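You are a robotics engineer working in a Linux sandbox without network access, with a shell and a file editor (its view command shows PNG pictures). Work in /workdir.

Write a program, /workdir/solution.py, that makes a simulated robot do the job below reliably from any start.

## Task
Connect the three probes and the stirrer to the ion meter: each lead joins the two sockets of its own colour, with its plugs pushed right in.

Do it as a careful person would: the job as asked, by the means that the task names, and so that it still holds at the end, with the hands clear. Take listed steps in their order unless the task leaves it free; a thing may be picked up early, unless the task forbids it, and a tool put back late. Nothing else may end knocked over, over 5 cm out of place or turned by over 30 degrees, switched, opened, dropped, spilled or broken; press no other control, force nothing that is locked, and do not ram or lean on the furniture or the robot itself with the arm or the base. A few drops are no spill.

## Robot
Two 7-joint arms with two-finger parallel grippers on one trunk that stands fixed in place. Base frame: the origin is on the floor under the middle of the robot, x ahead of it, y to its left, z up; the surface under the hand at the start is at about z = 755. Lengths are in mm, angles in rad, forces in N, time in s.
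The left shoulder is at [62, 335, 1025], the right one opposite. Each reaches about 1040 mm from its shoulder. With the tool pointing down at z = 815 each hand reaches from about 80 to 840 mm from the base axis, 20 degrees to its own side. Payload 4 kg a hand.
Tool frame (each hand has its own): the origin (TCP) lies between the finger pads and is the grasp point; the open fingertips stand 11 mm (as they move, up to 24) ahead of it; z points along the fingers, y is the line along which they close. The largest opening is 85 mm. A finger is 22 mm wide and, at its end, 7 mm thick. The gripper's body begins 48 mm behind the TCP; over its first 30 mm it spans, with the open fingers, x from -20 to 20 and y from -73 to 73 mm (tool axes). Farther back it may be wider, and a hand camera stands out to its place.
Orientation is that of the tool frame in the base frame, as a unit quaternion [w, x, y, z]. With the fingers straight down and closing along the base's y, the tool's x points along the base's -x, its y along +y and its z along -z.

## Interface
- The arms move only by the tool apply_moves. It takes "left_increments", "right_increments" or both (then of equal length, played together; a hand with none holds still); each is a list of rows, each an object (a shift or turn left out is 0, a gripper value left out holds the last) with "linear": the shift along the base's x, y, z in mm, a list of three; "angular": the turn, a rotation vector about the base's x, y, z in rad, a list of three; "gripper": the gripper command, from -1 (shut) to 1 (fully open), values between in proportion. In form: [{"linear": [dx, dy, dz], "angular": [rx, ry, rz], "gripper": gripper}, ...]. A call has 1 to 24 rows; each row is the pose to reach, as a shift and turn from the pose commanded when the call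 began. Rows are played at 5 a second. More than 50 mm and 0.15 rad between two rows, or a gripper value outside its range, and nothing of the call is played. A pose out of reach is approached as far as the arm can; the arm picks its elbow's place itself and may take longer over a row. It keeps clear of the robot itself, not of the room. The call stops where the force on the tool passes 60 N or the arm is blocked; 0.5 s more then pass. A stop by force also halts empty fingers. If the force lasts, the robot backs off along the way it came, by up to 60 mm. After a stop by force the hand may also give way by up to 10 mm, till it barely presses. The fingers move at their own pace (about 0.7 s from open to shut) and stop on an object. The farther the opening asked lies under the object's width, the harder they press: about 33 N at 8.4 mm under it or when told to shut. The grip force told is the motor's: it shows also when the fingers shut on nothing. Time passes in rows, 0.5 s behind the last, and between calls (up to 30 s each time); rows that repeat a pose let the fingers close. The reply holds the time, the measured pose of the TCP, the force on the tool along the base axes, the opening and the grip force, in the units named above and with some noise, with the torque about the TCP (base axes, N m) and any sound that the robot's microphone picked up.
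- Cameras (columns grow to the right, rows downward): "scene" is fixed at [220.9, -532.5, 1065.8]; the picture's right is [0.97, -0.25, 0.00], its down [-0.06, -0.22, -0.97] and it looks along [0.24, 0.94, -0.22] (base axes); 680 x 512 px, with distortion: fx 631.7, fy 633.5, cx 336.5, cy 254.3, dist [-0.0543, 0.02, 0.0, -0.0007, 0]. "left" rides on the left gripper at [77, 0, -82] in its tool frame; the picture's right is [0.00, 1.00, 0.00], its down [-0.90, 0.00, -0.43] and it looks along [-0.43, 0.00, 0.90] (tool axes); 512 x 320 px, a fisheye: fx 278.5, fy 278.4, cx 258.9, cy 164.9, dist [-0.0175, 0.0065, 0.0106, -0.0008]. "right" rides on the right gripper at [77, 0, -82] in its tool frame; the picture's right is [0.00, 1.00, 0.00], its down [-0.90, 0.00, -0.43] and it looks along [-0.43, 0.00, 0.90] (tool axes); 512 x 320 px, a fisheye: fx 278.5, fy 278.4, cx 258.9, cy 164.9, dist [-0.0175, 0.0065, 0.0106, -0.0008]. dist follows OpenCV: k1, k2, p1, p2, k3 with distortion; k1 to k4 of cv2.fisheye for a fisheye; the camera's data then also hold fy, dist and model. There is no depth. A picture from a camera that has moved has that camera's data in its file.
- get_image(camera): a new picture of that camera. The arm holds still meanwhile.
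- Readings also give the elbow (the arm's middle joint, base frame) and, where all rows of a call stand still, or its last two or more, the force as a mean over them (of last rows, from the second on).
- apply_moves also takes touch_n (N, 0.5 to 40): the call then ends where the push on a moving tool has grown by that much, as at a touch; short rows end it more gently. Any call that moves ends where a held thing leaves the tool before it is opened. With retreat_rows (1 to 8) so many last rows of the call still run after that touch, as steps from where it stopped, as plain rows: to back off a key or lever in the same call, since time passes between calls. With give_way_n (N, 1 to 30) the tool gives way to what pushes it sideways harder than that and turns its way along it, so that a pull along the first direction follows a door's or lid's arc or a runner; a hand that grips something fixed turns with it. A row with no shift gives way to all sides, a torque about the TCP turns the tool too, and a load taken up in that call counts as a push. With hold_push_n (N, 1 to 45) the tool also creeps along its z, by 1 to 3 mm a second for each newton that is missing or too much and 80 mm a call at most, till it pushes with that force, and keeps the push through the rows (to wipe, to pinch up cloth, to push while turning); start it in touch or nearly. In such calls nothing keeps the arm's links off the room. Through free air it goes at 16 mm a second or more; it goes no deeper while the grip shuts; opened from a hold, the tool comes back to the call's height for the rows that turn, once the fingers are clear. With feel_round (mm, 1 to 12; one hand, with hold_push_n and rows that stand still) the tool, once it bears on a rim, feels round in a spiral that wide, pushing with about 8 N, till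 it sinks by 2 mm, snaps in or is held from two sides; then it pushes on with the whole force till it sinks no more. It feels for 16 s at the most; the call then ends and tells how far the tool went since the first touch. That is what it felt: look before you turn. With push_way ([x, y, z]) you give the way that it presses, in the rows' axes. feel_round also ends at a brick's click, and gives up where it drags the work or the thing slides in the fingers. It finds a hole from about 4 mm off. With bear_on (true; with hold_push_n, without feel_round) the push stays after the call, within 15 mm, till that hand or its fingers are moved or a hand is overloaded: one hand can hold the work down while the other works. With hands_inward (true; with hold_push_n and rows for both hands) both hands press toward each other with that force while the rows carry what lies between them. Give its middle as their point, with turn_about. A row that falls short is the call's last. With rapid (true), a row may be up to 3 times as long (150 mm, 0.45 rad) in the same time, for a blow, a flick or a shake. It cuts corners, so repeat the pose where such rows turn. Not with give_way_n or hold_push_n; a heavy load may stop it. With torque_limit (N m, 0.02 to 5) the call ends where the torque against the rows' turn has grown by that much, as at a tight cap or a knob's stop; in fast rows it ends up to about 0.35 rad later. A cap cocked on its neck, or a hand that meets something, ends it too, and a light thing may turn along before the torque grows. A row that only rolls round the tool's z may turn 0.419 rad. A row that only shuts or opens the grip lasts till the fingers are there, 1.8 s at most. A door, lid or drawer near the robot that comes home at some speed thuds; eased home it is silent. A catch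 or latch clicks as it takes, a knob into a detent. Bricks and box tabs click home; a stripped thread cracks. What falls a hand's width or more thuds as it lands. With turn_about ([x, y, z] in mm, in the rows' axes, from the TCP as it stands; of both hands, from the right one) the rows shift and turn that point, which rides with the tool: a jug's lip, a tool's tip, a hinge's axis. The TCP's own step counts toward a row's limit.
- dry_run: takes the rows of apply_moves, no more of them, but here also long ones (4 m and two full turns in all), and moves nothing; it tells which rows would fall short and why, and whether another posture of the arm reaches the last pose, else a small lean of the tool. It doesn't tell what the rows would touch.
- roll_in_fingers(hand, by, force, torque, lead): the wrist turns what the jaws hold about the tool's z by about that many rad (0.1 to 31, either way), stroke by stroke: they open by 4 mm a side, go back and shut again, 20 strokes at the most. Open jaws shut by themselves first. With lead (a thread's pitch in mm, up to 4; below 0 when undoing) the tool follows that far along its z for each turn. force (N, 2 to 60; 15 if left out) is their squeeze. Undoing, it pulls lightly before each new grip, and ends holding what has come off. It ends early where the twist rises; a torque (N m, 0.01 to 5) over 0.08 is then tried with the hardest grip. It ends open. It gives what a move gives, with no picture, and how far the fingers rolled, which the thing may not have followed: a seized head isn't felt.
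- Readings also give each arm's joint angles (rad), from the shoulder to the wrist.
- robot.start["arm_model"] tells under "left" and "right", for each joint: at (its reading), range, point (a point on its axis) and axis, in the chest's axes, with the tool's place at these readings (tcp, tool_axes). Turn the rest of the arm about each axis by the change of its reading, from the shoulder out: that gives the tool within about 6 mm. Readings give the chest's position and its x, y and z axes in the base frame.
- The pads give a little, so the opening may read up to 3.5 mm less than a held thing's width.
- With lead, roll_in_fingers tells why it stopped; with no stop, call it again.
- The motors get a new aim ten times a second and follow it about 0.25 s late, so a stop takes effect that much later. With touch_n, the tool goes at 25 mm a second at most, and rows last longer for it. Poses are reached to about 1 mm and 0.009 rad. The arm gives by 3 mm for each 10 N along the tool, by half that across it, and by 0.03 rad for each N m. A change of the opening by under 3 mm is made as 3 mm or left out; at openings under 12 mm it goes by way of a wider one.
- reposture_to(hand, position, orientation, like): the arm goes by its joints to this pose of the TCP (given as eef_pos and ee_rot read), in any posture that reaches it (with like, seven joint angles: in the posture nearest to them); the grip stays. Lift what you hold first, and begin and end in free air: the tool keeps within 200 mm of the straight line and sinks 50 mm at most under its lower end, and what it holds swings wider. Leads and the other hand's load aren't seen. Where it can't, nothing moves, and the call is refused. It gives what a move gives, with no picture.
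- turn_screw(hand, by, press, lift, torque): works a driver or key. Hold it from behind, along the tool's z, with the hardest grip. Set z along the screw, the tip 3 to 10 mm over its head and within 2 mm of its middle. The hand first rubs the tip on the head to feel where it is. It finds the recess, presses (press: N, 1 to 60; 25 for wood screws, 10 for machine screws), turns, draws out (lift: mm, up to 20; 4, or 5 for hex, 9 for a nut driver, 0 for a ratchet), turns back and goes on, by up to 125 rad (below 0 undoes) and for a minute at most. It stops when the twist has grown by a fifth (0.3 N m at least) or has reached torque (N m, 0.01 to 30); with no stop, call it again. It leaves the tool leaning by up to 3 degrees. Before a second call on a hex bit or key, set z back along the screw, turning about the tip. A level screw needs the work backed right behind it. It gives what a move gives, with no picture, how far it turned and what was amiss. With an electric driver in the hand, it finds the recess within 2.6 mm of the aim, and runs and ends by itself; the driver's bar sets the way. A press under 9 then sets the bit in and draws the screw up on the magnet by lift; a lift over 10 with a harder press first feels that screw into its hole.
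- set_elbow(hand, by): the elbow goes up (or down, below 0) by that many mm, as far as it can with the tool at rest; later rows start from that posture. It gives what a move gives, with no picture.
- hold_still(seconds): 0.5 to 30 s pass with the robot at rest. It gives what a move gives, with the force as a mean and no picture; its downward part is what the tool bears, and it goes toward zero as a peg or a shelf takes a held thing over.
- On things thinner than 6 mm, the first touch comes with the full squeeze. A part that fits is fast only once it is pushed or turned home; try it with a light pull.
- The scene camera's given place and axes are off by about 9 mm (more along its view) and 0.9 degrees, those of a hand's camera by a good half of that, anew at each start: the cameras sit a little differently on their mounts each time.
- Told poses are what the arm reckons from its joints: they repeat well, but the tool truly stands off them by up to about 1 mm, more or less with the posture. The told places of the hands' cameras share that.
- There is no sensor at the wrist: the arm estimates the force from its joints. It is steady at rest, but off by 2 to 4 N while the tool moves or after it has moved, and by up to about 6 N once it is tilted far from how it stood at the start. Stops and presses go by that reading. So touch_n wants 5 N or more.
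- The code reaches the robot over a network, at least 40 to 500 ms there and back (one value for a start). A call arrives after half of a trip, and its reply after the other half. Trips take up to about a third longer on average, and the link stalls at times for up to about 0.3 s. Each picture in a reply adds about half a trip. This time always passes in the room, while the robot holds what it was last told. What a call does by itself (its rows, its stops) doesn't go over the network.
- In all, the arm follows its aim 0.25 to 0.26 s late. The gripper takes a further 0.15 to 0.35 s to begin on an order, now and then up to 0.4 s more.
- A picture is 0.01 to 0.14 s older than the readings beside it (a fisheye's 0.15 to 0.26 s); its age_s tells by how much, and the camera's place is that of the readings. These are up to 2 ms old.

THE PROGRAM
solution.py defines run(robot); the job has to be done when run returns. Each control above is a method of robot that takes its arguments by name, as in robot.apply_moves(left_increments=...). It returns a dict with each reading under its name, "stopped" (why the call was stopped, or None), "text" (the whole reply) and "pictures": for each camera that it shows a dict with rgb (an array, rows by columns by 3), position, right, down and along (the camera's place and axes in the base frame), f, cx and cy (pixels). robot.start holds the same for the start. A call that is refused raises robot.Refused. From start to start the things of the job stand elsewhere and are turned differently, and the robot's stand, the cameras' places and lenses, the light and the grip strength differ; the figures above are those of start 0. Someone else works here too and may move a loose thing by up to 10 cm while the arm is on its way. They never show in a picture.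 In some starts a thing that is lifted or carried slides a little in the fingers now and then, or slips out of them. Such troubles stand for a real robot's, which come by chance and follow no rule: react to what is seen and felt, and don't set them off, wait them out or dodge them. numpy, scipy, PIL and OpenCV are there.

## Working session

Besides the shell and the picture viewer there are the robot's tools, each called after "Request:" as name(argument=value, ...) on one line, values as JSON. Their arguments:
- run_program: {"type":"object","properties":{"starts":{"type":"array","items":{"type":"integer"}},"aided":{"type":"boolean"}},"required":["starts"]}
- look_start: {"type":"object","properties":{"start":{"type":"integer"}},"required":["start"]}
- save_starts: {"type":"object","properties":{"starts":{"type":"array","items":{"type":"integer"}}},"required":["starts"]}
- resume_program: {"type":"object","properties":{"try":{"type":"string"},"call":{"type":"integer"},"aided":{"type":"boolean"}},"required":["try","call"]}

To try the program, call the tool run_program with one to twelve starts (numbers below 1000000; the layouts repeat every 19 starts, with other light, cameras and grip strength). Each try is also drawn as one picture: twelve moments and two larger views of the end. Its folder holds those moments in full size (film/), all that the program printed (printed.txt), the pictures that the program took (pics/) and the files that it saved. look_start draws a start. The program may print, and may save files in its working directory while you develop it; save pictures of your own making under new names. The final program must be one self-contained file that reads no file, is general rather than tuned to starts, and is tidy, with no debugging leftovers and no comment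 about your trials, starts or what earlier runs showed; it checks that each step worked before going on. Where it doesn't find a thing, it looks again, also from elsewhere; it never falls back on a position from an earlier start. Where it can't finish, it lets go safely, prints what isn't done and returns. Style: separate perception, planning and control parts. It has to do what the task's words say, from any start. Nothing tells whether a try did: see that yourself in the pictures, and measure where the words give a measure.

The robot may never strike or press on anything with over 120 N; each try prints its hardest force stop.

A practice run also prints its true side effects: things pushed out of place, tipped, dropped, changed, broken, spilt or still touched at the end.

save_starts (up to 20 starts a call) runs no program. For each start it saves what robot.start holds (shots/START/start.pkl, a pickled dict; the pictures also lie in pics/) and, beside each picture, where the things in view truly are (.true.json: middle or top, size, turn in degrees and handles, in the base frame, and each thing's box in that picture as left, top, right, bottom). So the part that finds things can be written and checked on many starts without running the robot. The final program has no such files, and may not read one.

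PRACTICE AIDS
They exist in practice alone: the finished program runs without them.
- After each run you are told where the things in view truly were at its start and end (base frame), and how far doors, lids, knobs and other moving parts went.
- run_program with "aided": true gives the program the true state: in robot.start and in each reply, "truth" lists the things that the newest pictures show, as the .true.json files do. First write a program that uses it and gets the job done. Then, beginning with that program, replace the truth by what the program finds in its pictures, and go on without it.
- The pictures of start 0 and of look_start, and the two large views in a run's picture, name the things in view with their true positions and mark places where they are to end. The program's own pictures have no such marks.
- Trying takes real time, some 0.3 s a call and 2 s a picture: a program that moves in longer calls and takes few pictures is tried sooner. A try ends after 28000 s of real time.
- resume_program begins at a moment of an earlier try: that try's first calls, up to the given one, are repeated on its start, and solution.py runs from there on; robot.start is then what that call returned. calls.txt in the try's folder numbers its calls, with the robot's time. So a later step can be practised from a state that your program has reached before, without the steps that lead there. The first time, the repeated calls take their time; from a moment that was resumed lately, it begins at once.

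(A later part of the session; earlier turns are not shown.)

```bash
cd /workdir && cat src/4_task.py
```

```text
# ======================================================================
# The job
# ======================================================================

def tool_pose(place, yaw, tilt=0.0, toward=0.0):
    return np.array(place, float), attitude(rad(yaw), rad(tilt), rad(toward))


PARKED = {"left": tool_pose((370, 440, 1090), 90), "right": tool_pose((320, -200, 1090), 150)}
OVERVIEWS = {
    "left": [tool_pose((420, 330, 1080), 140, 25), tool_pose((480, 400, 1090), 140, 35, -10),
             tool_pose((460, 230, 1090), 130, 30), tool_pose((370, 380, 1080), 140, 5)],
    "right": [tool_pose((370, 0, 1070), 180, 22), tool_pose((380, 70, 1060), 180, 38),
              tool_pose((350, -100, 1080), 180, 35), tool_pose((340, 20, 1080), 180, 5)],
}

# Target in the instrument's frame, distance, and in degrees: bearing, slant, roll and depth.
CALIBRATION_VIEWS = {
    "probe stand": [((25, -20, 100), 270, 0, 42, 135, 20), ((0, -40, 34), 190, -10, 40, 155, 25),
                    ((55, 0, 165), 150, -20, 30, 165, 25), ((55, 0, 165), 200, 0, 12, 80, 5),
                    ((55, 0, 165), 160, 0, 10, 0, 12), ((55, 0, 165), 220, 0, 22, -50, 8),
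                    ((0, -40, 34), 170, 0, 20, 0, 3), ((25, -20, 100), 270, -20, 35, 110, 10)],
    "ion meter": [((0, 0, 34), 250, 5, 48, 175, 20), ((0, 0, 34), 230, 25, 42, 115, 5),
                  ((0, 0, 34), 230, -15, 42, 115, 5), ((0, 0, 34), 240, 15, 35, 55, 8),
                  ((0, 0, 34), 160, 0, 21, 0, 4), ((0, 0, 34), 220, 0, 25, -50, 8),
                  ((0, 0, 34), 230, -10, 40, 0, 0), ((0, 0, 34), 230, -25, 38, -90, 5)],
}
PROBE_VIEWS = [((55, 0, 165), 205, 0, 12, 90, 8), ((55, 0, 165), 220, -20, 20, 120, 8), ((55, 0, 165), 220, 0, 10, 0, 12)]

# Where the pin is tried round a socket's reckoned place: across the fingers, and along them.
SEARCH = [(0, 0), (0, 2.5), (0, -2.5), (2.5, 0), (-2.5, 0), (0, 5), (0, -5)]
HARDEST_PUSH = 48.0
BRACE_FORCE = 38.0


class Job:
    def __init__(self, robot):
        self.room, self.link = Room(), Link(robot)
        self.left, self.right = Arm(self.link, "left", self.room), Arm(self.link, "right", self.room)
        self.left.other, self.right.other = self.right, self.left
        self.arm_for = {self.room.meter: self.right, self.room.stand: self.left}
        self.working = None
        self.failures = Counter()

    def take_turn(self, arm):
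        """Clears the bench of the other arm."""
        if self.working not in (None, arm):
            self.working.travel(PARKED[self.working.side])
        self.working = arm

    # ---- finding things

    def find(self, arm, wanted):
        """Looks from one place after another until the instruments are found."""
        self.take_turn(arm)
        missing = list(wanted)
        for pose in OVERVIEWS[arm.side]:
            view = arm.look_from(pose, opening=0)
            for instrument in list(missing):
                if instrument.sockets:
                    limits = (380, -250), (850, 600), rad(np.arange(-60, 61, 3))
                else:
                    limits = (380, -350), (800, 100), [0.0]
                place, match = search_instrument(instrument, [view], *limits)
                D(arm.side, instrument.name, place[:2], round(np.degrees(place[2])), round(match, 2))
                if match > 0.7:
                    instrument.pose = place
                    missing.remove(instrument)
            if not missing:
                return
        raise Setback(f"the {missing[0].name} is not to be seen")

    def views_of(self, instrument, plans):
        """Pictures of an instrument from those of the planned places that its arm can get to."""
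        arm = self.arm_for[instrument]
        for target, distance, toward, *angles in plans:
            pose = viewing_pose(instrument.to_room(target), distance, instrument.pose[2] + rad(toward), *rad(angles))
            if arm.kinematics.can_take(pose) and self.room.clearance(pose) > 25:
                yield arm.look_from(pose)

    def calibrate(self, instrument):
        arm = self.arm_for[instrument]
        self.take_turn(arm)
        mount = calibrate(list(islice(self.views_of(instrument, CALIBRATION_VIEWS[instrument.name]), 6)), instrument)
        if mount is None:
            self.find(arm, [instrument])
            raise Setback(f"the {arm.side} camera could not be checked on the {instrument.name}")
        arm.mount, arm.calibrated = mount, True
        D(arm.side, 'mount', mount[:3], np.degrees(mount[3:]), instrument.pose[:2], round(np.degrees(instrument.pose[2]), 1))

    def survey(self):
        """Finds what is not yet known: the instruments, and how the cameras sit on the hands."""
        room = self.room
        for arm, things in ((self.right, (room.meter, room.neighbour)), (self.left, (room.stand,))):
            if any(thing.pose is None for thing in things):
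                self.find(arm, [thing for thing in things if thing.pose is None])
        room.front, room.left = room.neighbour.pose[0] - 200, room.neighbour.pose[1] + 755
        for instrument in (room.stand, room.meter):
            if not self.arm_for[instrument].calibrated:
                self.calibrate(instrument)

    def locate_probe(self, colour):
        stand = self.room.stand
        for view in self.views_of(stand, PROBE_VIEWS):
            was = stand.socket(colour).place
            if colour in refine_instrument([view], stand, 14, 8.0):
                D('   probe', colour, 'moved', stand.socket(colour).place - was)
                return
        self.find(self.left, [stand])
        raise Setback(f"the {colour} probe is not where it was")

    def vantages(self, arm):
        x, y = max(self.room.neighbour.pose[0] - 130, 345), self.room.neighbour.pose[1]
        yaw, shifts = (-np.pi / 2, (50, 190, -60, 320)) if arm is self.right else (np.pi / 2, (560, 420, 640, 280))
        for shift in shifts:
            pose = viewing_pose(np.array([x, y + shift, PLUG_REST_Z]), 310, yaw, 0, 0, rad(12))
            if arm.kinematics.can_take(pose):
                yield pose

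    def next_plug(self, instrument, colours):
        """Looks over the bench for the loose plug that is best to take next."""
        room, arm = self.room, self.arm_for[instrument]
        for pose in self.vantages(arm):
            bench = BenchMap(arm.look_from(pose, opening=70), room.instruments)
            choices = []
            for rank, colour in enumerate(colours):
                plugs = sorted(bench.plugs(colour), key=lambda plug: plug.place[1])
                if plugs and (room.anchor(colour) is not None or plugs[0].place[1] < room.meter.pose[1] + 160):
                    grasp, cost = choose_grasp(arm.kinematics, room, plugs[0], bench.cords_but(colour))
                    D('  ', colour, plugs[0].place[:2], round(np.degrees(plugs[0].yaw)), 'cost %.1f' % cost)
                    if grasp is not None:
                        if instrument is room.meter:
                            cost -= 12 * ramp(-np.linalg.norm(room.meter.to_own(plugs[0].place)[:2]), -260, -130)
                        else:
                            cost += 8 * rank
                        choices.append((cost + 6 * self.failures[instrument, colour], grasp))
            if choices:
                return min(choices, key=lambda choice: choice[0])[1], bench
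        raise Setback(f"no plug to take for {', '.join(colours)}")

    # ---- handling a plug

    def pick(self, arm, grasp, onward):
        """Takes a plug from the bench after a close look. Gives how it is held."""
        colour = grasp.plug.colour
        hover = shifted(grasp.pose, UP * 70 - heading(grasp.yaw) * 15)
        if not arm.kinematics.can_take(hover):
            hover = shifted(grasp.pose, UP * 50)
        bench = BenchMap(arm.look_from(hover, opening=46, onward=[grasp.pose, *onward]), self.room.instruments)
        plugs = [plug for plug in bench.plugs(colour) if np.linalg.norm(plug.place - grasp.plug.place) < 20]
        if not plugs:
            raise Setback(f"the {colour} plug is no longer where it was")
        grasp, cost = choose_grasp(arm.kinematics, self.room, plugs[0], bench.cords_but(colour))
        if grasp is None:
            raise Setback(f"there is no room to take the {colour} plug")
        D('pick', arm.side, colour, plugs[0].place[:2], round(np.degrees(plugs[0].yaw)), 'tilt/skew', np.degrees([grasp.tilt, grasp.skew]), grasp.offset, 'cost %.1f' % cost, T(colour, plugs[0].place))
        arm.go(shifted(grasp.pose, UP * 40), opening=grasp.opening)
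        height = arm.touch_down(grasp.pose)
        arm.play([shifted(arm.pose, UP * 0.5)])
        opening = arm.grip(0)
        D('   height %.1f' % height, 'opening', opening, 'grip', arm.reading('gripper_force'))
        if opening < 9:
            raise Setback(f"the fingers missed the {colour} plug")
        hold = grasp.hold
        hold.face = hold.face - hold.top * 0.3
        hold.square = hold.square and abs(height) < 2.5 and opening < 13.5
        return hold

    def check_hold(self, arm, view, colour, hold):
        """Corrects the hold by what the camera shows."""
        place, axes = arm.pose_in(view)
        if arm.reading("opening") < 9:
            raise Setback(f"the {colour} plug has left the fingers")
        seen = measure_barrel(view, colour, place + axes @ hold.face, axes @ hold.axis)
        if seen is None:
            raise Setback(f"the {colour} plug lies askew in the fingers")
        hold.face = hold.face + hold.axis * seen[0] + [0, seen[1] @ axes[:, 1], 0]
        if abs(seen[0]) > 1.0 or abs(hold.face[1]) > 1.0: D('   held: back %.1f side %.1f opening' % ((hold.face - FINGER_CORNER) @ hold.axis, hold.face[1]), arm.reading('opening'), TH(colour, arm, hold))

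    def lay_down(self, arm, plug, hold, other_leads):
        pose, colour = free_place(arm.kinematics, self.room, hold, plug, other_leads), plug.colour
        if pose is None:
            raise Setback(f"there is no free place for the {colour} plug")
        D('lay down at', pose[0], round(np.degrees(bearing(pose[1][:, 0]))))
        arm.travel(shifted(pose, UP * 45), anchor=self.room.anchor(colour))
        arm.touch_down(pose)
        arm.grip(30)
        arm.go(shifted(arm.pose, UP * 70))

    def sight(self, arm, instrument, colour, hold, onward):
        """Makes sure from above, with the plug in the hand, that the instrument is still in its place."""
        for _ in range(3):
            pose, was = lookout_pose(arm.kinematics, instrument, hold), instrument.pose
            if pose is None:
                break
            view = arm.look_from(pose, onward=onward, anchor=self.room.anchor(colour))
            self.check_hold(arm, view, colour, hold)
            if len(refine_instrument([view], instrument, 14, 8.0)) >= 2 or follow_instrument(instrument, view):
                D('   sight moved', instrument.pose[:2] - was[:2], round(np.degrees(instrument.pose[2] - was[2]), 1), sorted(map(str, refine_instrument([view], instrument, 14, 8.0))))
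                if np.linalg.norm(instrument.pose[:2] - was[:2]) < 25:
                    return
            else:
                break
        raise Setback(f"the {instrument.name} is not where it was")

    def stage(self, arm, instrument, colour, hold):
        """Brings the held plug before its socket. Gives the tool's axes there."""
        axes = insertion_axes(arm.kinematics, self.room, instrument, colour, hold)
        if axes is None:
            raise Setback(f"the {colour} socket of the {instrument.name} is out of reach")
        stages = [hold.before(instrument.socket(colour), axes, gap) for gap in (*STAGING_GAPS, 0)]
        stages = [pose for pose in stages if arm.kinematics.can_take(pose)]
        arm.travel(stages[0], onward=stages[-1:], anchor=self.room.anchor(colour))
        return axes

    @contextmanager
    def braced(self, arm, instrument, colour, seated):
        """Has the other hand hold the instrument down while the arm pushes a plug in from the side."""
        helper, pose = arm.other, None
        busy = np.vstack([arm.body, arm.kinematics.body(arm.kinematics.refine(arm.posture, seated))])
        if instrument is self.room.meter:
            pose = brace_pose(helper.kinematics, self.room, instrument, colour, helper.posture, busy)
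        if pose is None:
            yield
            return
        idle = None
        try:
            helper.travel(shifted(pose, UP * 40), onward=[pose])
            helper.play([helper.pose] * 3, opening=0)
            idle = helper.force
            height = helper.touch_down(pose)
            if abs(height) > 6:
                raise Setback(f"the top of the {instrument.name} is not where it was")
            start = helper.place
            for _ in range(5):
                missing = BRACE_FORCE - (helper.force - idle) @ UP
                if missing > 4:
                    helper.push(-UP, min(missing, 16), idle)
            D('   brace', instrument.to_own(pose[0] + pose[1] @ FINGER_CORNER), 'height %.1f' % height, 'F', helper.force - idle, 'moved', helper.place - start, 'gap %.0f' % gap_between(helper.body, busy))
            yield
        finally:
            if idle is not None:
                D('   unbrace F', helper.force - idle, 'moved', helper.place - start)
                helper.relax(idle)
                helper.go(shifted(pose, UP * 40))
            helper.travel(PARKED[helper.side])

    def aim(self, arm, instrument, colour, hold):
        """Looks at the held plug and at its socket together."""
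        socket = instrument.socket(colour)
        arm.play([arm.pose])
        view = arm.look()
        self.check_hold(arm, view, colour, hold)
        if not hold.fit:
            raise Setback(f"the {colour} plug has slid in the fingers")
        seen = refine_instrument([view], instrument, 6, 1.0 if socket.upright else 2.0)
        D('   aim', sorted(map(str, seen)), 'moved', instrument.socket(colour).place - socket.place)
        if colour not in seen:
            raise Setback(f"the {colour} socket of the {instrument.name} is not where it was")

    def insert(self, arm, instrument, colour, hold, axes):
        """Feels the pin into its socket and pushes until it snaps in."""
        socket = instrument.socket(colour)
        inward, across = socket.inward, axes[:, 1]
        snaps = self.link.count("snap")

        def depth():
            return (arm.place + arm.axes @ hold.face - socket.place) @ inward + PIN_LENGTH

        B = np.array([inward, across, axes @ hold.top])
        for aside, over in SEARCH:
            shift = across * aside + axes @ hold.top * over
            arm.settle(hold.before(socket, axes, 3, shift))
            idle = arm.force
            arm.go(hold.before(socket, axes, -2.5, shift + arm.kinematics.give(arm.posture, inward * 6)), step=2.5)
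            D('   feel', aside, over, 'tip', B @ (arm.place + arm.axes @ (hold.face + 9 * hold.axis) - socket.place), 'F', B @ (arm.force - idle), TH(colour, arm, hold))
            if depth() > 1.5:
                break
            arm.go(shifted(arm.pose, -inward * 6 - arm.kinematics.give(arm.posture, inward * 6)))
        trace = []
        while 1.5 < depth() < 13 and self.link.count("snap") == snaps and (idle - arm.force) @ inward < HARDEST_PUSH:
            arm.push(inward, 4.0, idle)
            trace.append('%.1f@%.0f' % (depth(), (idle - arm.force) @ inward))
        snapped = self.link.count("snap") > snaps
        if snapped:
            arm.push(inward, 4.0, idle)
            trace.append('snap %.1f@%.0f' % (depth(), (idle - arm.force) @ inward))
            while instrument is self.room.stand and colour == 'red' and depth() < 12.5 and (idle - arm.force) @ inward < 36: arm.push(inward, 4.0, idle); trace.append('%.1f@%.0f' % (depth(), (idle - arm.force) @ inward))  # D(
        D('   push', *trace, 'tip', B @ (arm.place + arm.axes @ (hold.face + 9 * hold.axis) - socket.place), 'F', B @ (arm.force - idle), TH(colour, arm, hold))
        arm.relax(idle)
        if not snapped:
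            arm.go(hold.before(socket, axes, 25), step=5)
            raise Setback(f"the {colour} plug does not go into the {instrument.name}")
        instrument.pose = instrument.pose + np.r_[inward[:2] * (depth() - PIN_LENGTH), 0]
        instrument.plugged.add(colour)
        arm.grip(28)
        arm.go(shifted(arm.pose, -axes[:, 2] * 60))

    def connect(self, instrument, colours):
        """Takes one of the loose plugs of these colours and puts it in its socket."""
        arm = self.arm_for[instrument]
        self.take_turn(arm)
        if instrument.sockets[colours[0]].upright:
            self.locate_probe(colours[0])
        grasp, bench = self.next_plug(instrument, colours)
        colour = grasp.plug.colour
        self.failures[instrument, colour] += 1
        axes = insertion_axes(arm.kinematics, self.room, instrument, colour, Hold())
        onward = [] if axes is None else [Hold().before(instrument.socket(colour), axes, 0)]
        hold = self.pick(arm, grasp, onward)
        try:
            arm.go(shifted(arm.pose, UP * 55), step=15)
            self.check_hold(arm, arm.look(), colour, hold)
            if not hold.fit:
                self.failures[instrument, colour] -= 1
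                raise Setback(f"the {colour} plug has to be taken anew")
            if not instrument.sockets[colour].upright:
                self.sight(arm, instrument, colour, hold, onward)
            axes = self.stage(arm, instrument, colour, hold)
            with self.braced(arm, instrument, colour, hold.before(instrument.socket(colour), axes, -PIN_LENGTH)):
                self.aim(arm, instrument, colour, hold)
                self.insert(arm, instrument, colour, hold, axes)
        except Setback as setback:
            D('SETBACK', setback)
            if 9 < arm.reading("opening") < 20:
                self.lay_down(arm, grasp.plug, hold, bench.cords_but(colour))
            raise

    def recover(self):
        """Opens the working hand and lifts it away from whatever it is at."""
        arm = self.working
        try:
            if arm.reading("opening") < 26:
                arm.grip(28)
            if arm.place[2] < BENCH_Z + 90:
                arm.go(shifted(arm.pose, UP * 60), touch_n=15)
        except Setback as setback:
            print(setback)

    def open_sockets(self):
        room = self.room
        for instrument, order in ((room.meter, COLOURS), (room.stand, COLOURS[::-1])):
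            colours = [colour for colour in order if colour not in instrument.plugged]
            if colours:
                yield instrument, colours

    def run(self):
        for _ in range(20):
            try:
                self.survey()
                todo = next(self.open_sockets(), None)
                if todo is None:
                    break
                self.connect(*todo)
            except Setback as setback:
                print(setback)
                self.recover()
                if 'anew' not in str(setback): self.failures['all'] += 1  # D(
                if self.failures['all'] >= 3: break  # D(
        self.take_turn(None)
        D('DONE', self.room.meter.plugged, self.room.stand.plugged, self.link.sounds)


def run(robot):
    Job(robot).run()
```

Request:
run_program(starts=[3,0,1,10,17,14], aided=true)

```text
start 3: the program ran to its end; ended at 573 s after 287 calls; force stops 0; side effects: none; picture: runs/017_start3/film.png
truly, at the start (base frame, mm): yellow lead middle [355.0, 147.0, 758.0]; yellow lead plug middle [365.0, -94.0, 761.0], turned 2.0 degrees; yellow lead plug middle [348.0, 389.0, 761.0], turned 2.0 degrees; blue lead middle [377.0, 254.0, 758.0]; blue lead plug middle [378.0, 12.0, 761.0], turned 0.0 degrees; blue lead plug middle [380.0, 495.0, 761.0], turned 0.0 degrees; red lead middle [442.0, 233.0, 758.0]; red lead plug middle [452.0, -9.0, 761.0], turned 2.0 degrees; red lead plug middle [437.0, 474.0, 761.0], turned 2.0 degrees; green lead middle [485.0, 152.0, 758.0]; green lead plug middle [466.0, -89.0, 761.0], turned -5.0 degrees; green lead plug middle [508.0, 392.0, 761.0], turned -5.0 degrees; autosampler drawer middle [603.0, -202.0, 959.0], slid to 0.0 (shut 0.0, open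 150.0); liquid chromatograph power switch middle [525.0, -110.0, 809.0], turned to 24.0 degrees (shut 0.0, open 24.0); liquid chromatograph pump key middle [526.0, -170.0, 838.0], slid to -0.0 (shut 0.0, open 3.0); liquid chromatograph prime key middle [526.0, -220.0, 838.0], slid to -0.0 (shut 0.0, open 3.0)
truly, at the end (base frame, mm): yellow lead middle [347.0, 147.0, 758.0]; yellow lead plug middle [365.0, -94.0, 761.0], turned 2.0 degrees; yellow lead plug middle [348.0, 389.0, 761.0], turned -4.0 degrees; blue lead middle [386.0, 252.0, 758.0]; blue lead plug middle [392.0, 11.0, 761.0], turned 0.0 degrees; blue lead plug middle [382.0, 493.0, 761.0], turned 3.0 degrees; red lead middle [458.0, 231.0, 764.0]; red lead plug middle [553.0, 32.0, 789.0], turned 134.0 degrees; red lead plug middle [440.0, 470.0, 761.0], turned 1.0 degrees; green lead middle [463.0, 159.0, 758.0]; green lead plug middle [432.0, -75.0, 761.0], turned -3.0 degrees; green lead plug middle [513.0, 394.0, 761.0], turned -9.0 degrees; autosampler drawer middle [603.0, -202.0, 959.0], slid to 0.0 (shut 0.0, open 150.0); liquid chromatograph pump key middle [526.0, -170.0, 838.0], slid to -0.0 (shut 0.0, open 3.0); liquid chromatograph power switch middle [525.0, -110.0, 809.0], turned to 24.0 degrees (shut 0.0, open 24.0); probe stand middle [661.0, 309.0, 837.0], turned -90.0 degrees
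truly, parts that move: autosampler drawer slides from 0 (shut) to 150 (open) mm: 0 at the start, 0 to 0 on the way, 0 at the end; liquid chromatograph power switch turns from 0 (shut) to 24 (open) degrees: 24 at the start, 24 to 24 on the way, 24 at the end; liquid chromatograph pump key slides from 0 (shut) to 3 (open) mm: -0 at the start, -0 to -0 on the way, -0 at the end; liquid chromatograph prime key slides from 0 (shut) to 3 (open) mm: -0 at the start, -0 to -0 on the way, -0 at the end; liquid chromatograph stop key slides from 0 (shut) to 3 (open) mm: -0 at the start, -0 to -0 on the way, -0 at the end; liquid chromatograph inject key slides from 0 (shut) to 3 (open) mm: -0 at the start, -0 to -0 on the way, -0 at the end

start 0: the program ran to its end; ended at 380 s after 204 calls; force stops 0; side effects: none; picture: runs/017_start0/film.png
truly, at the start (base frame, mm): yellow lead middle [411.0, 228.0, 758.0]; yellow lead plug middle [406.0, -14.0, 761.0], turned -1.0 degrees; yellow lead plug middle [421.0, 470.0, 761.0], turned -2.0 degrees; blue lead middle [462.0, 272.0, 758.0]; blue lead plug middle [455.0, 30.0, 761.0], turned -2.0 degrees; blue lead plug middle [473.0, 513.0, 761.0], turned -2.0 degrees; red lead middle [526.0, 190.0, 759.0]; red lead plug middle [527.0, -49.0, 761.0], turned 2.0 degrees; red lead plug middle [533.0, 428.0, 761.0], turned -9.0 degrees; green lead middle [506.0, 245.0, 758.0]; green lead plug middle [510.0, 6.0, 761.0], turned 10.0 degrees; green lead plug middle [520.0, 486.0, 761.0], turned -2.0 degrees; autosampler drawer middle [653.0, -152.0, 959.0], slid to 0.0 (shut 0.0, open 150.0); liquid chromatograph pump key middle [576.0, -120.0, 838.0], slid to -0.0 (shut 0.0, open 3.0); liquid chromatograph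 power switch middle [575.0, -60.0, 809.0], turned to 24.0 degrees (shut 0.0, open 24.0); liquid chromatograph prime key middle [576.0, -170.0, 838.0], slid to -0.0 (shut 0.0, open 3.0)
truly, at the end (base frame, mm): yellow lead middle [397.0, 230.0, 757.0]; yellow lead plug middle [406.0, -9.0, 761.0], turned 6.0 degrees; yellow lead plug middle [420.0, 468.0, 761.0], turned -9.0 degrees; blue lead middle [449.0, 271.0, 757.0]; blue lead plug middle [455.0, 32.0, 761.0], turned 5.0 degrees; blue lead plug middle [472.0, 510.0, 761.0], turned -7.0 degrees; red lead middle [522.0, 191.0, 758.0]; red lead plug middle [527.0, -49.0, 761.0], turned -3.0 degrees; red lead plug middle [533.0, 429.0, 761.0], turned -10.0 degrees; green lead middle [493.0, 241.0, 758.0]; green lead plug middle [495.0, 6.0, 761.0], turned 8.0 degrees; green lead plug middle [522.0, 479.0, 761.0], turned -6.0 degrees; liquid chromatograph prime key middle [576.0, -170.0, 838.0], slid to -0.0 (shut 0.0, open 3.0); autosampler drawer middle [653.0, -152.0, 959.0], slid to 0.0 (shut 0.0, open 150.0); liquid chromatograph pump key middle [576.0, -120.0, 838.0], slid to -0.0 (shut 0.0, open 3.0); liquid chromatograph purge dial middle [554.0, -320.0, 825.0], turned to 0.0 degrees (shut 0.0, open 90.0)
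truly, parts that move: autosampler drawer slides from 0 (shut) to 150 (open) mm: 0 at the start, 0 to 0 on the way, 0 at the end; liquid chromatograph pump key slides from 0 (shut) to 3 (open) mm: -0 at the start, -0 to -0 on the way, -0 at the end; liquid chromatograph power switch turns from 0 (shut) to 24 (open) degrees: 24 at the start, 24 to 24 on the way, 24 at the end; liquid chromatograph prime key slides from 0 (shut) to 3 (open) mm: -0 at the start, -0 to -0 on the way, -0 at the end; liquid chromatograph stop key slides from 0 (shut) to 3 (open) mm: -0 at the start, -0 to -0 on the way, -0 at the end; liquid chromatograph inject key slides from 0 (shut) to 3 (open) mm: -0 at the start, -0 to -0 on the way, -0 at the end; column cabinet drawer slides from 0 (shut) to 360 (open) mm: 0 at the start, 0 to 0 on the way, 0 at the end; liquid chromatograph purge dial turns from 0 (shut) to 90 (open) degrees: 0 at the start, 0 to 0 on the way, 0 at the end

start 1: the program ran to its end; ended at 916 s after 547 calls; force stops 0; side effects: none; picture: runs/017_start1/film.png
truly, at the start (base frame, mm): yellow lead middle [372.0, 78.0, 758.0]; yellow lead plug middle [371.0, -164.0, 761.0], turned -2.0 degrees; yellow lead plug middle [383.0, 320.0, 761.0], turned -1.0 degrees; blue lead middle [342.0, 213.0, 758.0]; blue lead plug middle [343.0, -29.0, 761.0], turned 0.0 degrees; blue lead plug middle [345.0, 454.0, 761.0], turned 0.0 degrees; red lead middle [403.0, 169.0, 758.0]; red lead plug middle [393.0, -73.0, 761.0], turned -4.0 degrees; red lead plug middle [413.0, 411.0, 761.0], turned -3.0 degrees; green lead middle [437.0, 209.0, 758.0]; green lead plug middle [424.0, -32.0, 761.0], turned -4.0 degrees; green lead plug middle [455.0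, 450.0, 761.0], turned -3.0 degrees; liquid chromatograph power switch middle [475.0, -160.0, 809.0], turned to 24.0 degrees (shut 0.0, open 24.0); liquid chromatograph pump key middle [476.0, -220.0, 838.0], slid to -0.0 (shut 0.0, open 3.0); autosampler drawer middle [553.0, -252.0, 959.0], slid to 0.0 (shut 0.0, open 150.0); liquid chromatograph prime key middle [476.0, -270.0, 838.0], slid to -0.0 (shut 0.0, open 3.0)
truly, at the end (base frame, mm): yellow lead middle [488.0, 171.0, 853.0]; yellow lead plug middle [524.0, 21.0, 789.0], turned 14.0 degrees; yellow lead plug middle [566.0, 256.0, 933.0], turned -162.0 degrees; blue lead middle [353.0, 209.0, 771.0]; blue lead plug middle [503.0, 110.0, 789.0], turned 58.0 degrees; blue lead plug middle [358.0, 414.0, 762.0], turned 12.0 degrees; red lead middle [410.0, 83.0, 770.0]; red lead plug middle [534.0, -24.0, 789.0], turned -7.0 degrees; red lead plug middle [501.0, 237.0, 789.0], turned -101.0 degrees; green lead middle [406.0, 216.0, 764.0]; green lead plug middle [513.0, 65.0, 789.0], turned 40.0 degrees; green lead plug middle [419.0, 419.0, 761.0], turned 48.0 degrees; liquid chromatograph stop key middle [476.0, -415.0, 1103.0], slid to -0.0 (shut 0.0, open 3.0); liquid chromatograph inject key middle [476.0, -415.0, 1139.0], slid to -0.0 (shut 0.0, open 3.0); autosampler drawer middle [553.0, -252.0, 959.0], slid to 0.0 (shut 0.0, open 150.0); liquid chromatograph pump key middle [476.0, -220.0, 838.0], slid to -0.0 (shut 0.0, open 3.0)
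truly, parts that move: liquid chromatograph power switch turns from 0 (shut) to 24 (open) degrees: 24 at the start, 24 to 24 on the way, 24 at the end; liquid chromatograph pump key slides from 0 (shut) to 3 (open) mm: -0 at the start, -0 to -0 on the way, -0 at the end; autosampler drawer slides from 0 (shut) to 150 (open) mm: 0 at the start, 0 to 0 on the way, 0 at the end; liquid chromatograph prime key slides from 0 (shut) to 3 (open) mm: -0 at the start, -0 to -0 on the way, -0 at the end; liquid chromatograph stop key slides from 0 (shut) to 3 (open) mm: -0 at the start, -0 to -0 on the way, -0 at the end; liquid chromatograph inject key slides from 0 (shut) to 3 (open) mm: -0 at the start, -0 to -0 on the way, -0 at the end; column cabinet drawer slides from 0 (shut) to 360 (open) mm: 0 at the start, 0 to 0 on the way, 0 at the end

start 10: the program ran to its end; ended at 400 s after 213 calls; force stops 0; side effects: none; picture: runs/017_start10/film.png
truly, at the start (base frame, mm): yellow lead middle [448.0, 204.0, 758.0]; yellow lead plug middle [430.0, -37.0, 761.0], turned -4.0 degrees; yellow lead plug middle [470.0, 445.0, 761.0], turned -5.0 degrees; blue lead middle [520.0, 160.0, 759.0]; blue lead plug middle [505.0, -81.0, 761.0], turned -9.0 degrees; blue lead plug middle [524.0, 400.0, 761.0], turned -4.0 degrees; red lead middle [514.0, 85.0, 758.0]; red lead plug middle [451.0, -145.0, 761.0], turned -16.0 degrees; red lead plug middle [550.0, 321.0, 761.0], turned -5.0 degrees; green lead middle [562.0, 91.0, 758.0]; green lead plug middle [519.0, -147.0, 761.0], turned -11.0 degrees; green lead plug middle [609.0, 328.0, 761.0], turned -11.0 degrees; liquid chromatograph power switch middle [625.0, -160.0, 809.0], turned to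 24.0 degrees (shut 0.0, open 24.0); liquid chromatograph pump key middle [626.0, -220.0, 838.0], slid to -0.0 (shut 0.0, open 3.0); autosampler drawer middle [703.0, -252.0, 959.0], slid to 0.0 (shut 0.0, open 150.0); liquid chromatograph prime key middle [626.0, -270.0, 838.0], slid to -0.0 (shut 0.0, open 3.0)
truly, at the end (base frame, mm): yellow lead middle [437.0, 212.0, 758.0]; yellow lead plug middle [478.0, -20.0, 762.0], turned 102.0 degrees; yellow lead plug middle [470.0, 445.0, 761.0], turned -15.0 degrees; blue lead middle [504.0, 159.0, 758.0]; blue lead plug middle [506.0, -81.0, 761.0], turned -1.0 degrees; blue lead plug middle [524.0, 399.0, 761.0], turned -5.0 degrees; red lead middle [494.0, 91.0, 758.0]; red lead plug middle [450.0, -144.0, 761.0], turned -4.0 degrees; red lead plug middle [553.0, 325.0, 761.0], turned -9.0 degrees; green lead middle [558.0, 82.0, 760.0]; green lead plug middle [519.0, -148.0, 761.0], turned -10.0 degrees; green lead plug middle [613.0, 314.0, 761.0], turned -10.0 degrees; liquid chromatograph pump key middle [626.0, -220.0, 838.0], slid to -0.0 (shut 0.0, open 3.0); liquid chromatograph prime key middle [626.0, -270.0, 838.0], slid to -0.0 (shut 0.0, open 3.0); autosampler drawer middle [703.0, -252.0, 959.0], slid to 0.0 (shut 0.0, open 150.0); liquid chromatograph power switch middle [625.0, -160.0, 809.0], turned to 24.0 degrees (shut 0.0, open 24.0)
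truly, parts that move: liquid chromatograph power switch turns from 0 (shut) to 24 (open) degrees: 24 at the start, 24 to 24 on the way, 24 at the end; liquid chromatograph pump key slides from 0 (shut) to 3 (open) mm: -0 at the start, -0 to -0 on the way, -0 at the end; autosampler drawer slides from 0 (shut) to 150 (open) mm: 0 at the start, 0 to 0 on the way, 0 at the end; liquid chromatograph prime key slides from 0 (shut) to 3 (open) mm: -0 at the start, -0 to -0 on the way, -0 at the end; liquid chromatograph stop key slides from 0 (shut) to 3 (open) mm: -0 at the start, -0 to -0 on the way, -0 at the end; liquid chromatograph inject key slides from 0 (shut) to 3 (open) mm: -0 at the start, -0 to -0 on the way, -0 at the end; column cabinet drawer slides from 0 (shut) to 360 (open) mm: 0 at the start, 0 to 0 on the way, 0 at the end

start 17: the program ran to its end; ended at 479 s after 257 calls; force stops 0; side effects: none; picture: runs/017_start17/film.png
truly, at the start (base frame, mm): yellow lead middle [286.0, 127.0, 758.0]; yellow lead plug middle [302.0, -114.0, 761.0], turned 3.0 degrees; yellow lead plug middle [275.0, 369.0, 761.0], turned 3.0 degrees; blue lead middle [318.0, 226.0, 758.0]; blue lead plug middle [333.0, -16.0, 761.0], turned 3.0 degrees; blue lead plug middle [307.0, 467.0, 761.0], turned 3.0 degrees; red lead middle [391.0, 179.0, 758.0]; red lead plug middle [387.0, -63.0, 761.0], turned -1.0 degrees; red lead plug middle [399.0, 421.0, 761.0], turned -1.0 degrees; green lead middle [453.0, 260.0, 758.0]; green lead plug middle [448.0, 18.0, 761.0], turned -1.0 degrees; green lead plug middle [462.0, 501.0, 761.0], turned -1.0 degrees; liquid chromatograph power switch middle [475.0, -110.0, 809.0], turned to 24.0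 degrees (shut 0.0, open 24.0); liquid chromatograph pump key middle [476.0, -170.0, 838.0], slid to -0.0 (shut 0.0, open 3.0); ion meter middle [584.0, 114.0, 794.0], turned -97.0 degrees; autosampler drawer middle [553.0, -202.0, 959.0], slid to 0.0 (shut 0.0, open 150.0)
truly, at the end (base frame, mm): yellow lead middle [292.0, 183.0, 760.0]; yellow lead plug middle [484.0, 103.0, 789.0], turned 126.0 degrees; yellow lead plug middle [264.0, 365.0, 763.0], turned -176.0 degrees; blue lead middle [325.0, 276.0, 763.0]; blue lead plug middle [495.0, 194.0, 789.0], turned 52.0 degrees; blue lead plug middle [310.0, 478.0, 761.0], turned -15.0 degrees; red lead middle [372.0, 214.0, 763.0]; red lead plug middle [478.0, 58.0, 789.0], turned 44.0 degrees; red lead plug middle [405.0, 439.0, 761.0], turned -12.0 degrees; green lead middle [453.0, 260.0, 758.0]; green lead plug middle [448.0, 18.0, 761.0], turned -1.0 degrees; green lead plug middle [462.0, 501.0, 761.0], turned -1.0 degrees; autosampler drawer middle [553.0, -202.0, 959.0], slid to 0.0 (shut 0.0, open 150.0); liquid chromatograph prime key middle [476.0, -220.0, 838.0], slid to -0.0 (shut 0.0, open 3.0); liquid chromatograph pump key middle [476.0, -170.0, 838.0], slid to -0.0 (shut 0.0, open 3.0); liquid chromatograph power switch middle [475.0, -110.0, 809.0], turned to 24.0 degrees (shut 0.0, open 24.0)
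truly, parts that move: liquid chromatograph power switch turns from 0 (shut) to 24 (open) degrees: 24 at the start, 24 to 24 on the way, 24 at the end; liquid chromatograph pump key slides from 0 (shut) to 3 (open) mm: -0 at the start, -0 to -0 on the way, -0 at the end; autosampler drawer slides from 0 (shut) to 150 (open) mm: 0 at the start, 0 to 0 on the way, 0 at the end; liquid chromatograph prime key slides from 0 (shut) to 3 (open) mm: -0 at the start, -0 to -0 on the way, -0 at the end; liquid chromatograph stop key slides from 0 (shut) to 3 (open) mm: -0 at the start, -0 to -0 on the way, -0 at the end; liquid chromatograph inject key slides from 0 (shut) to 3 (open) mm: -0 at the start, -0 to -0 on the way, -0 at the end; liquid chromatograph purge dial turns from 0 (shut) to 90 (open) degrees: 0 at the start, 0 to 0 on the way, 0 at the end

start 14: the program ran to its end; ended at 390 s after 204 calls; force stops 0; side effects: none; picture: runs/017_start14/film.png
truly, at the start (base frame, mm): yellow lead middle [437.0, 85.0, 758.0]; yellow lead plug middle [438.0, -155.0, 761.0], turned 2.0 degrees; yellow lead plug middle [488.0, 317.0, 761.0], turned 70.0 degrees; blue lead middle [491.0, 70.0, 757.0]; blue lead plug middle [539.0, -166.0, 761.0], turned 16.0 degrees; blue lead plug middle [448.0, 307.0, 761.0], turned 3.0 degrees; red lead middle [506.0, 151.0, 758.0]; red lead plug middle [498.0, -89.0, 761.0], turned 7.0 degrees; red lead plug middle [519.0, 393.0, 761.0], turned -1.0 degrees; green lead middle [545.0, 154.0, 758.0]; green lead plug middle [537.0, -88.0, 761.0], turned -2.0 degrees; green lead plug middle [556.0, 395.0, 761.0], turned -2.0 degrees; autosampler drawer middle [653.0, -252.0, 959.0], slid to 0.0 (shut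 0.0, open 150.0); liquid chromatograph pump key middle [576.0, -220.0, 838.0], slid to -0.0 (shut 0.0, open 3.0); liquid chromatograph power switch middle [575.0, -160.0, 809.0], turned to 24.0 degrees (shut 0.0, open 24.0); liquid chromatograph stop key middle [576.0, -415.0, 1103.0], slid to -0.0 (shut 0.0, open 3.0)
truly, at the end (base frame, mm): yellow lead middle [451.0, 83.0, 758.0]; yellow lead plug middle [438.0, -155.0, 761.0], turned 4.0 degrees; yellow lead plug middle [493.0, 319.0, 761.0], turned -11.0 degrees; blue lead middle [491.0, 70.0, 758.0]; blue lead plug middle [539.0, -166.0, 761.0], turned 13.0 degrees; blue lead plug middle [448.0, 307.0, 761.0], turned 10.0 degrees; red lead middle [489.0, 150.0, 758.0]; red lead plug middle [483.0, -88.0, 761.0], turned 5.0 degrees; red lead plug middle [524.0, 389.0, 761.0], turned -10.0 degrees; green lead middle [545.0, 154.0, 758.0]; green lead plug middle [537.0, -88.0, 761.0], turned -2.0 degrees; green lead plug middle [556.0, 395.0, 761.0], turned -2.0 degrees; liquid chromatograph stop key middle [576.0, -415.0, 1103.0], slid to -0.0 (shut 0.0, open 3.0); liquid chromatograph inject key middle [576.0, -415.0, 1139.0], slid to -0.0 (shut 0.0, open 3.0); liquid chromatograph pump key middle [576.0, -220.0, 838.0], slid to -0.0 (shut 0.0, open 3.0); autosampler drawer middle [653.0, -252.0, 959.0], slid to 0.0 (shut 0.0, open 150.0)
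truly, parts that move: autosampler drawer slides from 0 (shut) to 150 (open) mm: 0 at the start, 0 to 0 on the way, 0 at the end; liquid chromatograph pump key slides from 0 (shut) to 3 (open) mm: -0 at the start, -0 to -0 on the way, -0 at the end; liquid chromatograph power switch turns from 0 (shut) to 24 (open) degrees: 24 at the start, 24 to 24 on the way, 24 at the end; liquid chromatograph stop key slides from 0 (shut) to 3 (open) mm: -0 at the start, -0 to -0 on the way, -0 at the end; liquid chromatograph prime key slides from 0 (shut) to 3 (open) mm: -0 at the start, -0 to -0 on the way, -0 at the end; liquid chromatograph inject key slides from 0 (shut) to 3 (open) mm: -0 at the start, -0 to -0 on the way, -0 at the end; column cabinet drawer slides from 0 (shut) to 360 (open) mm: 0 at the start, 0 to 0 on the way, 0 at the end
```

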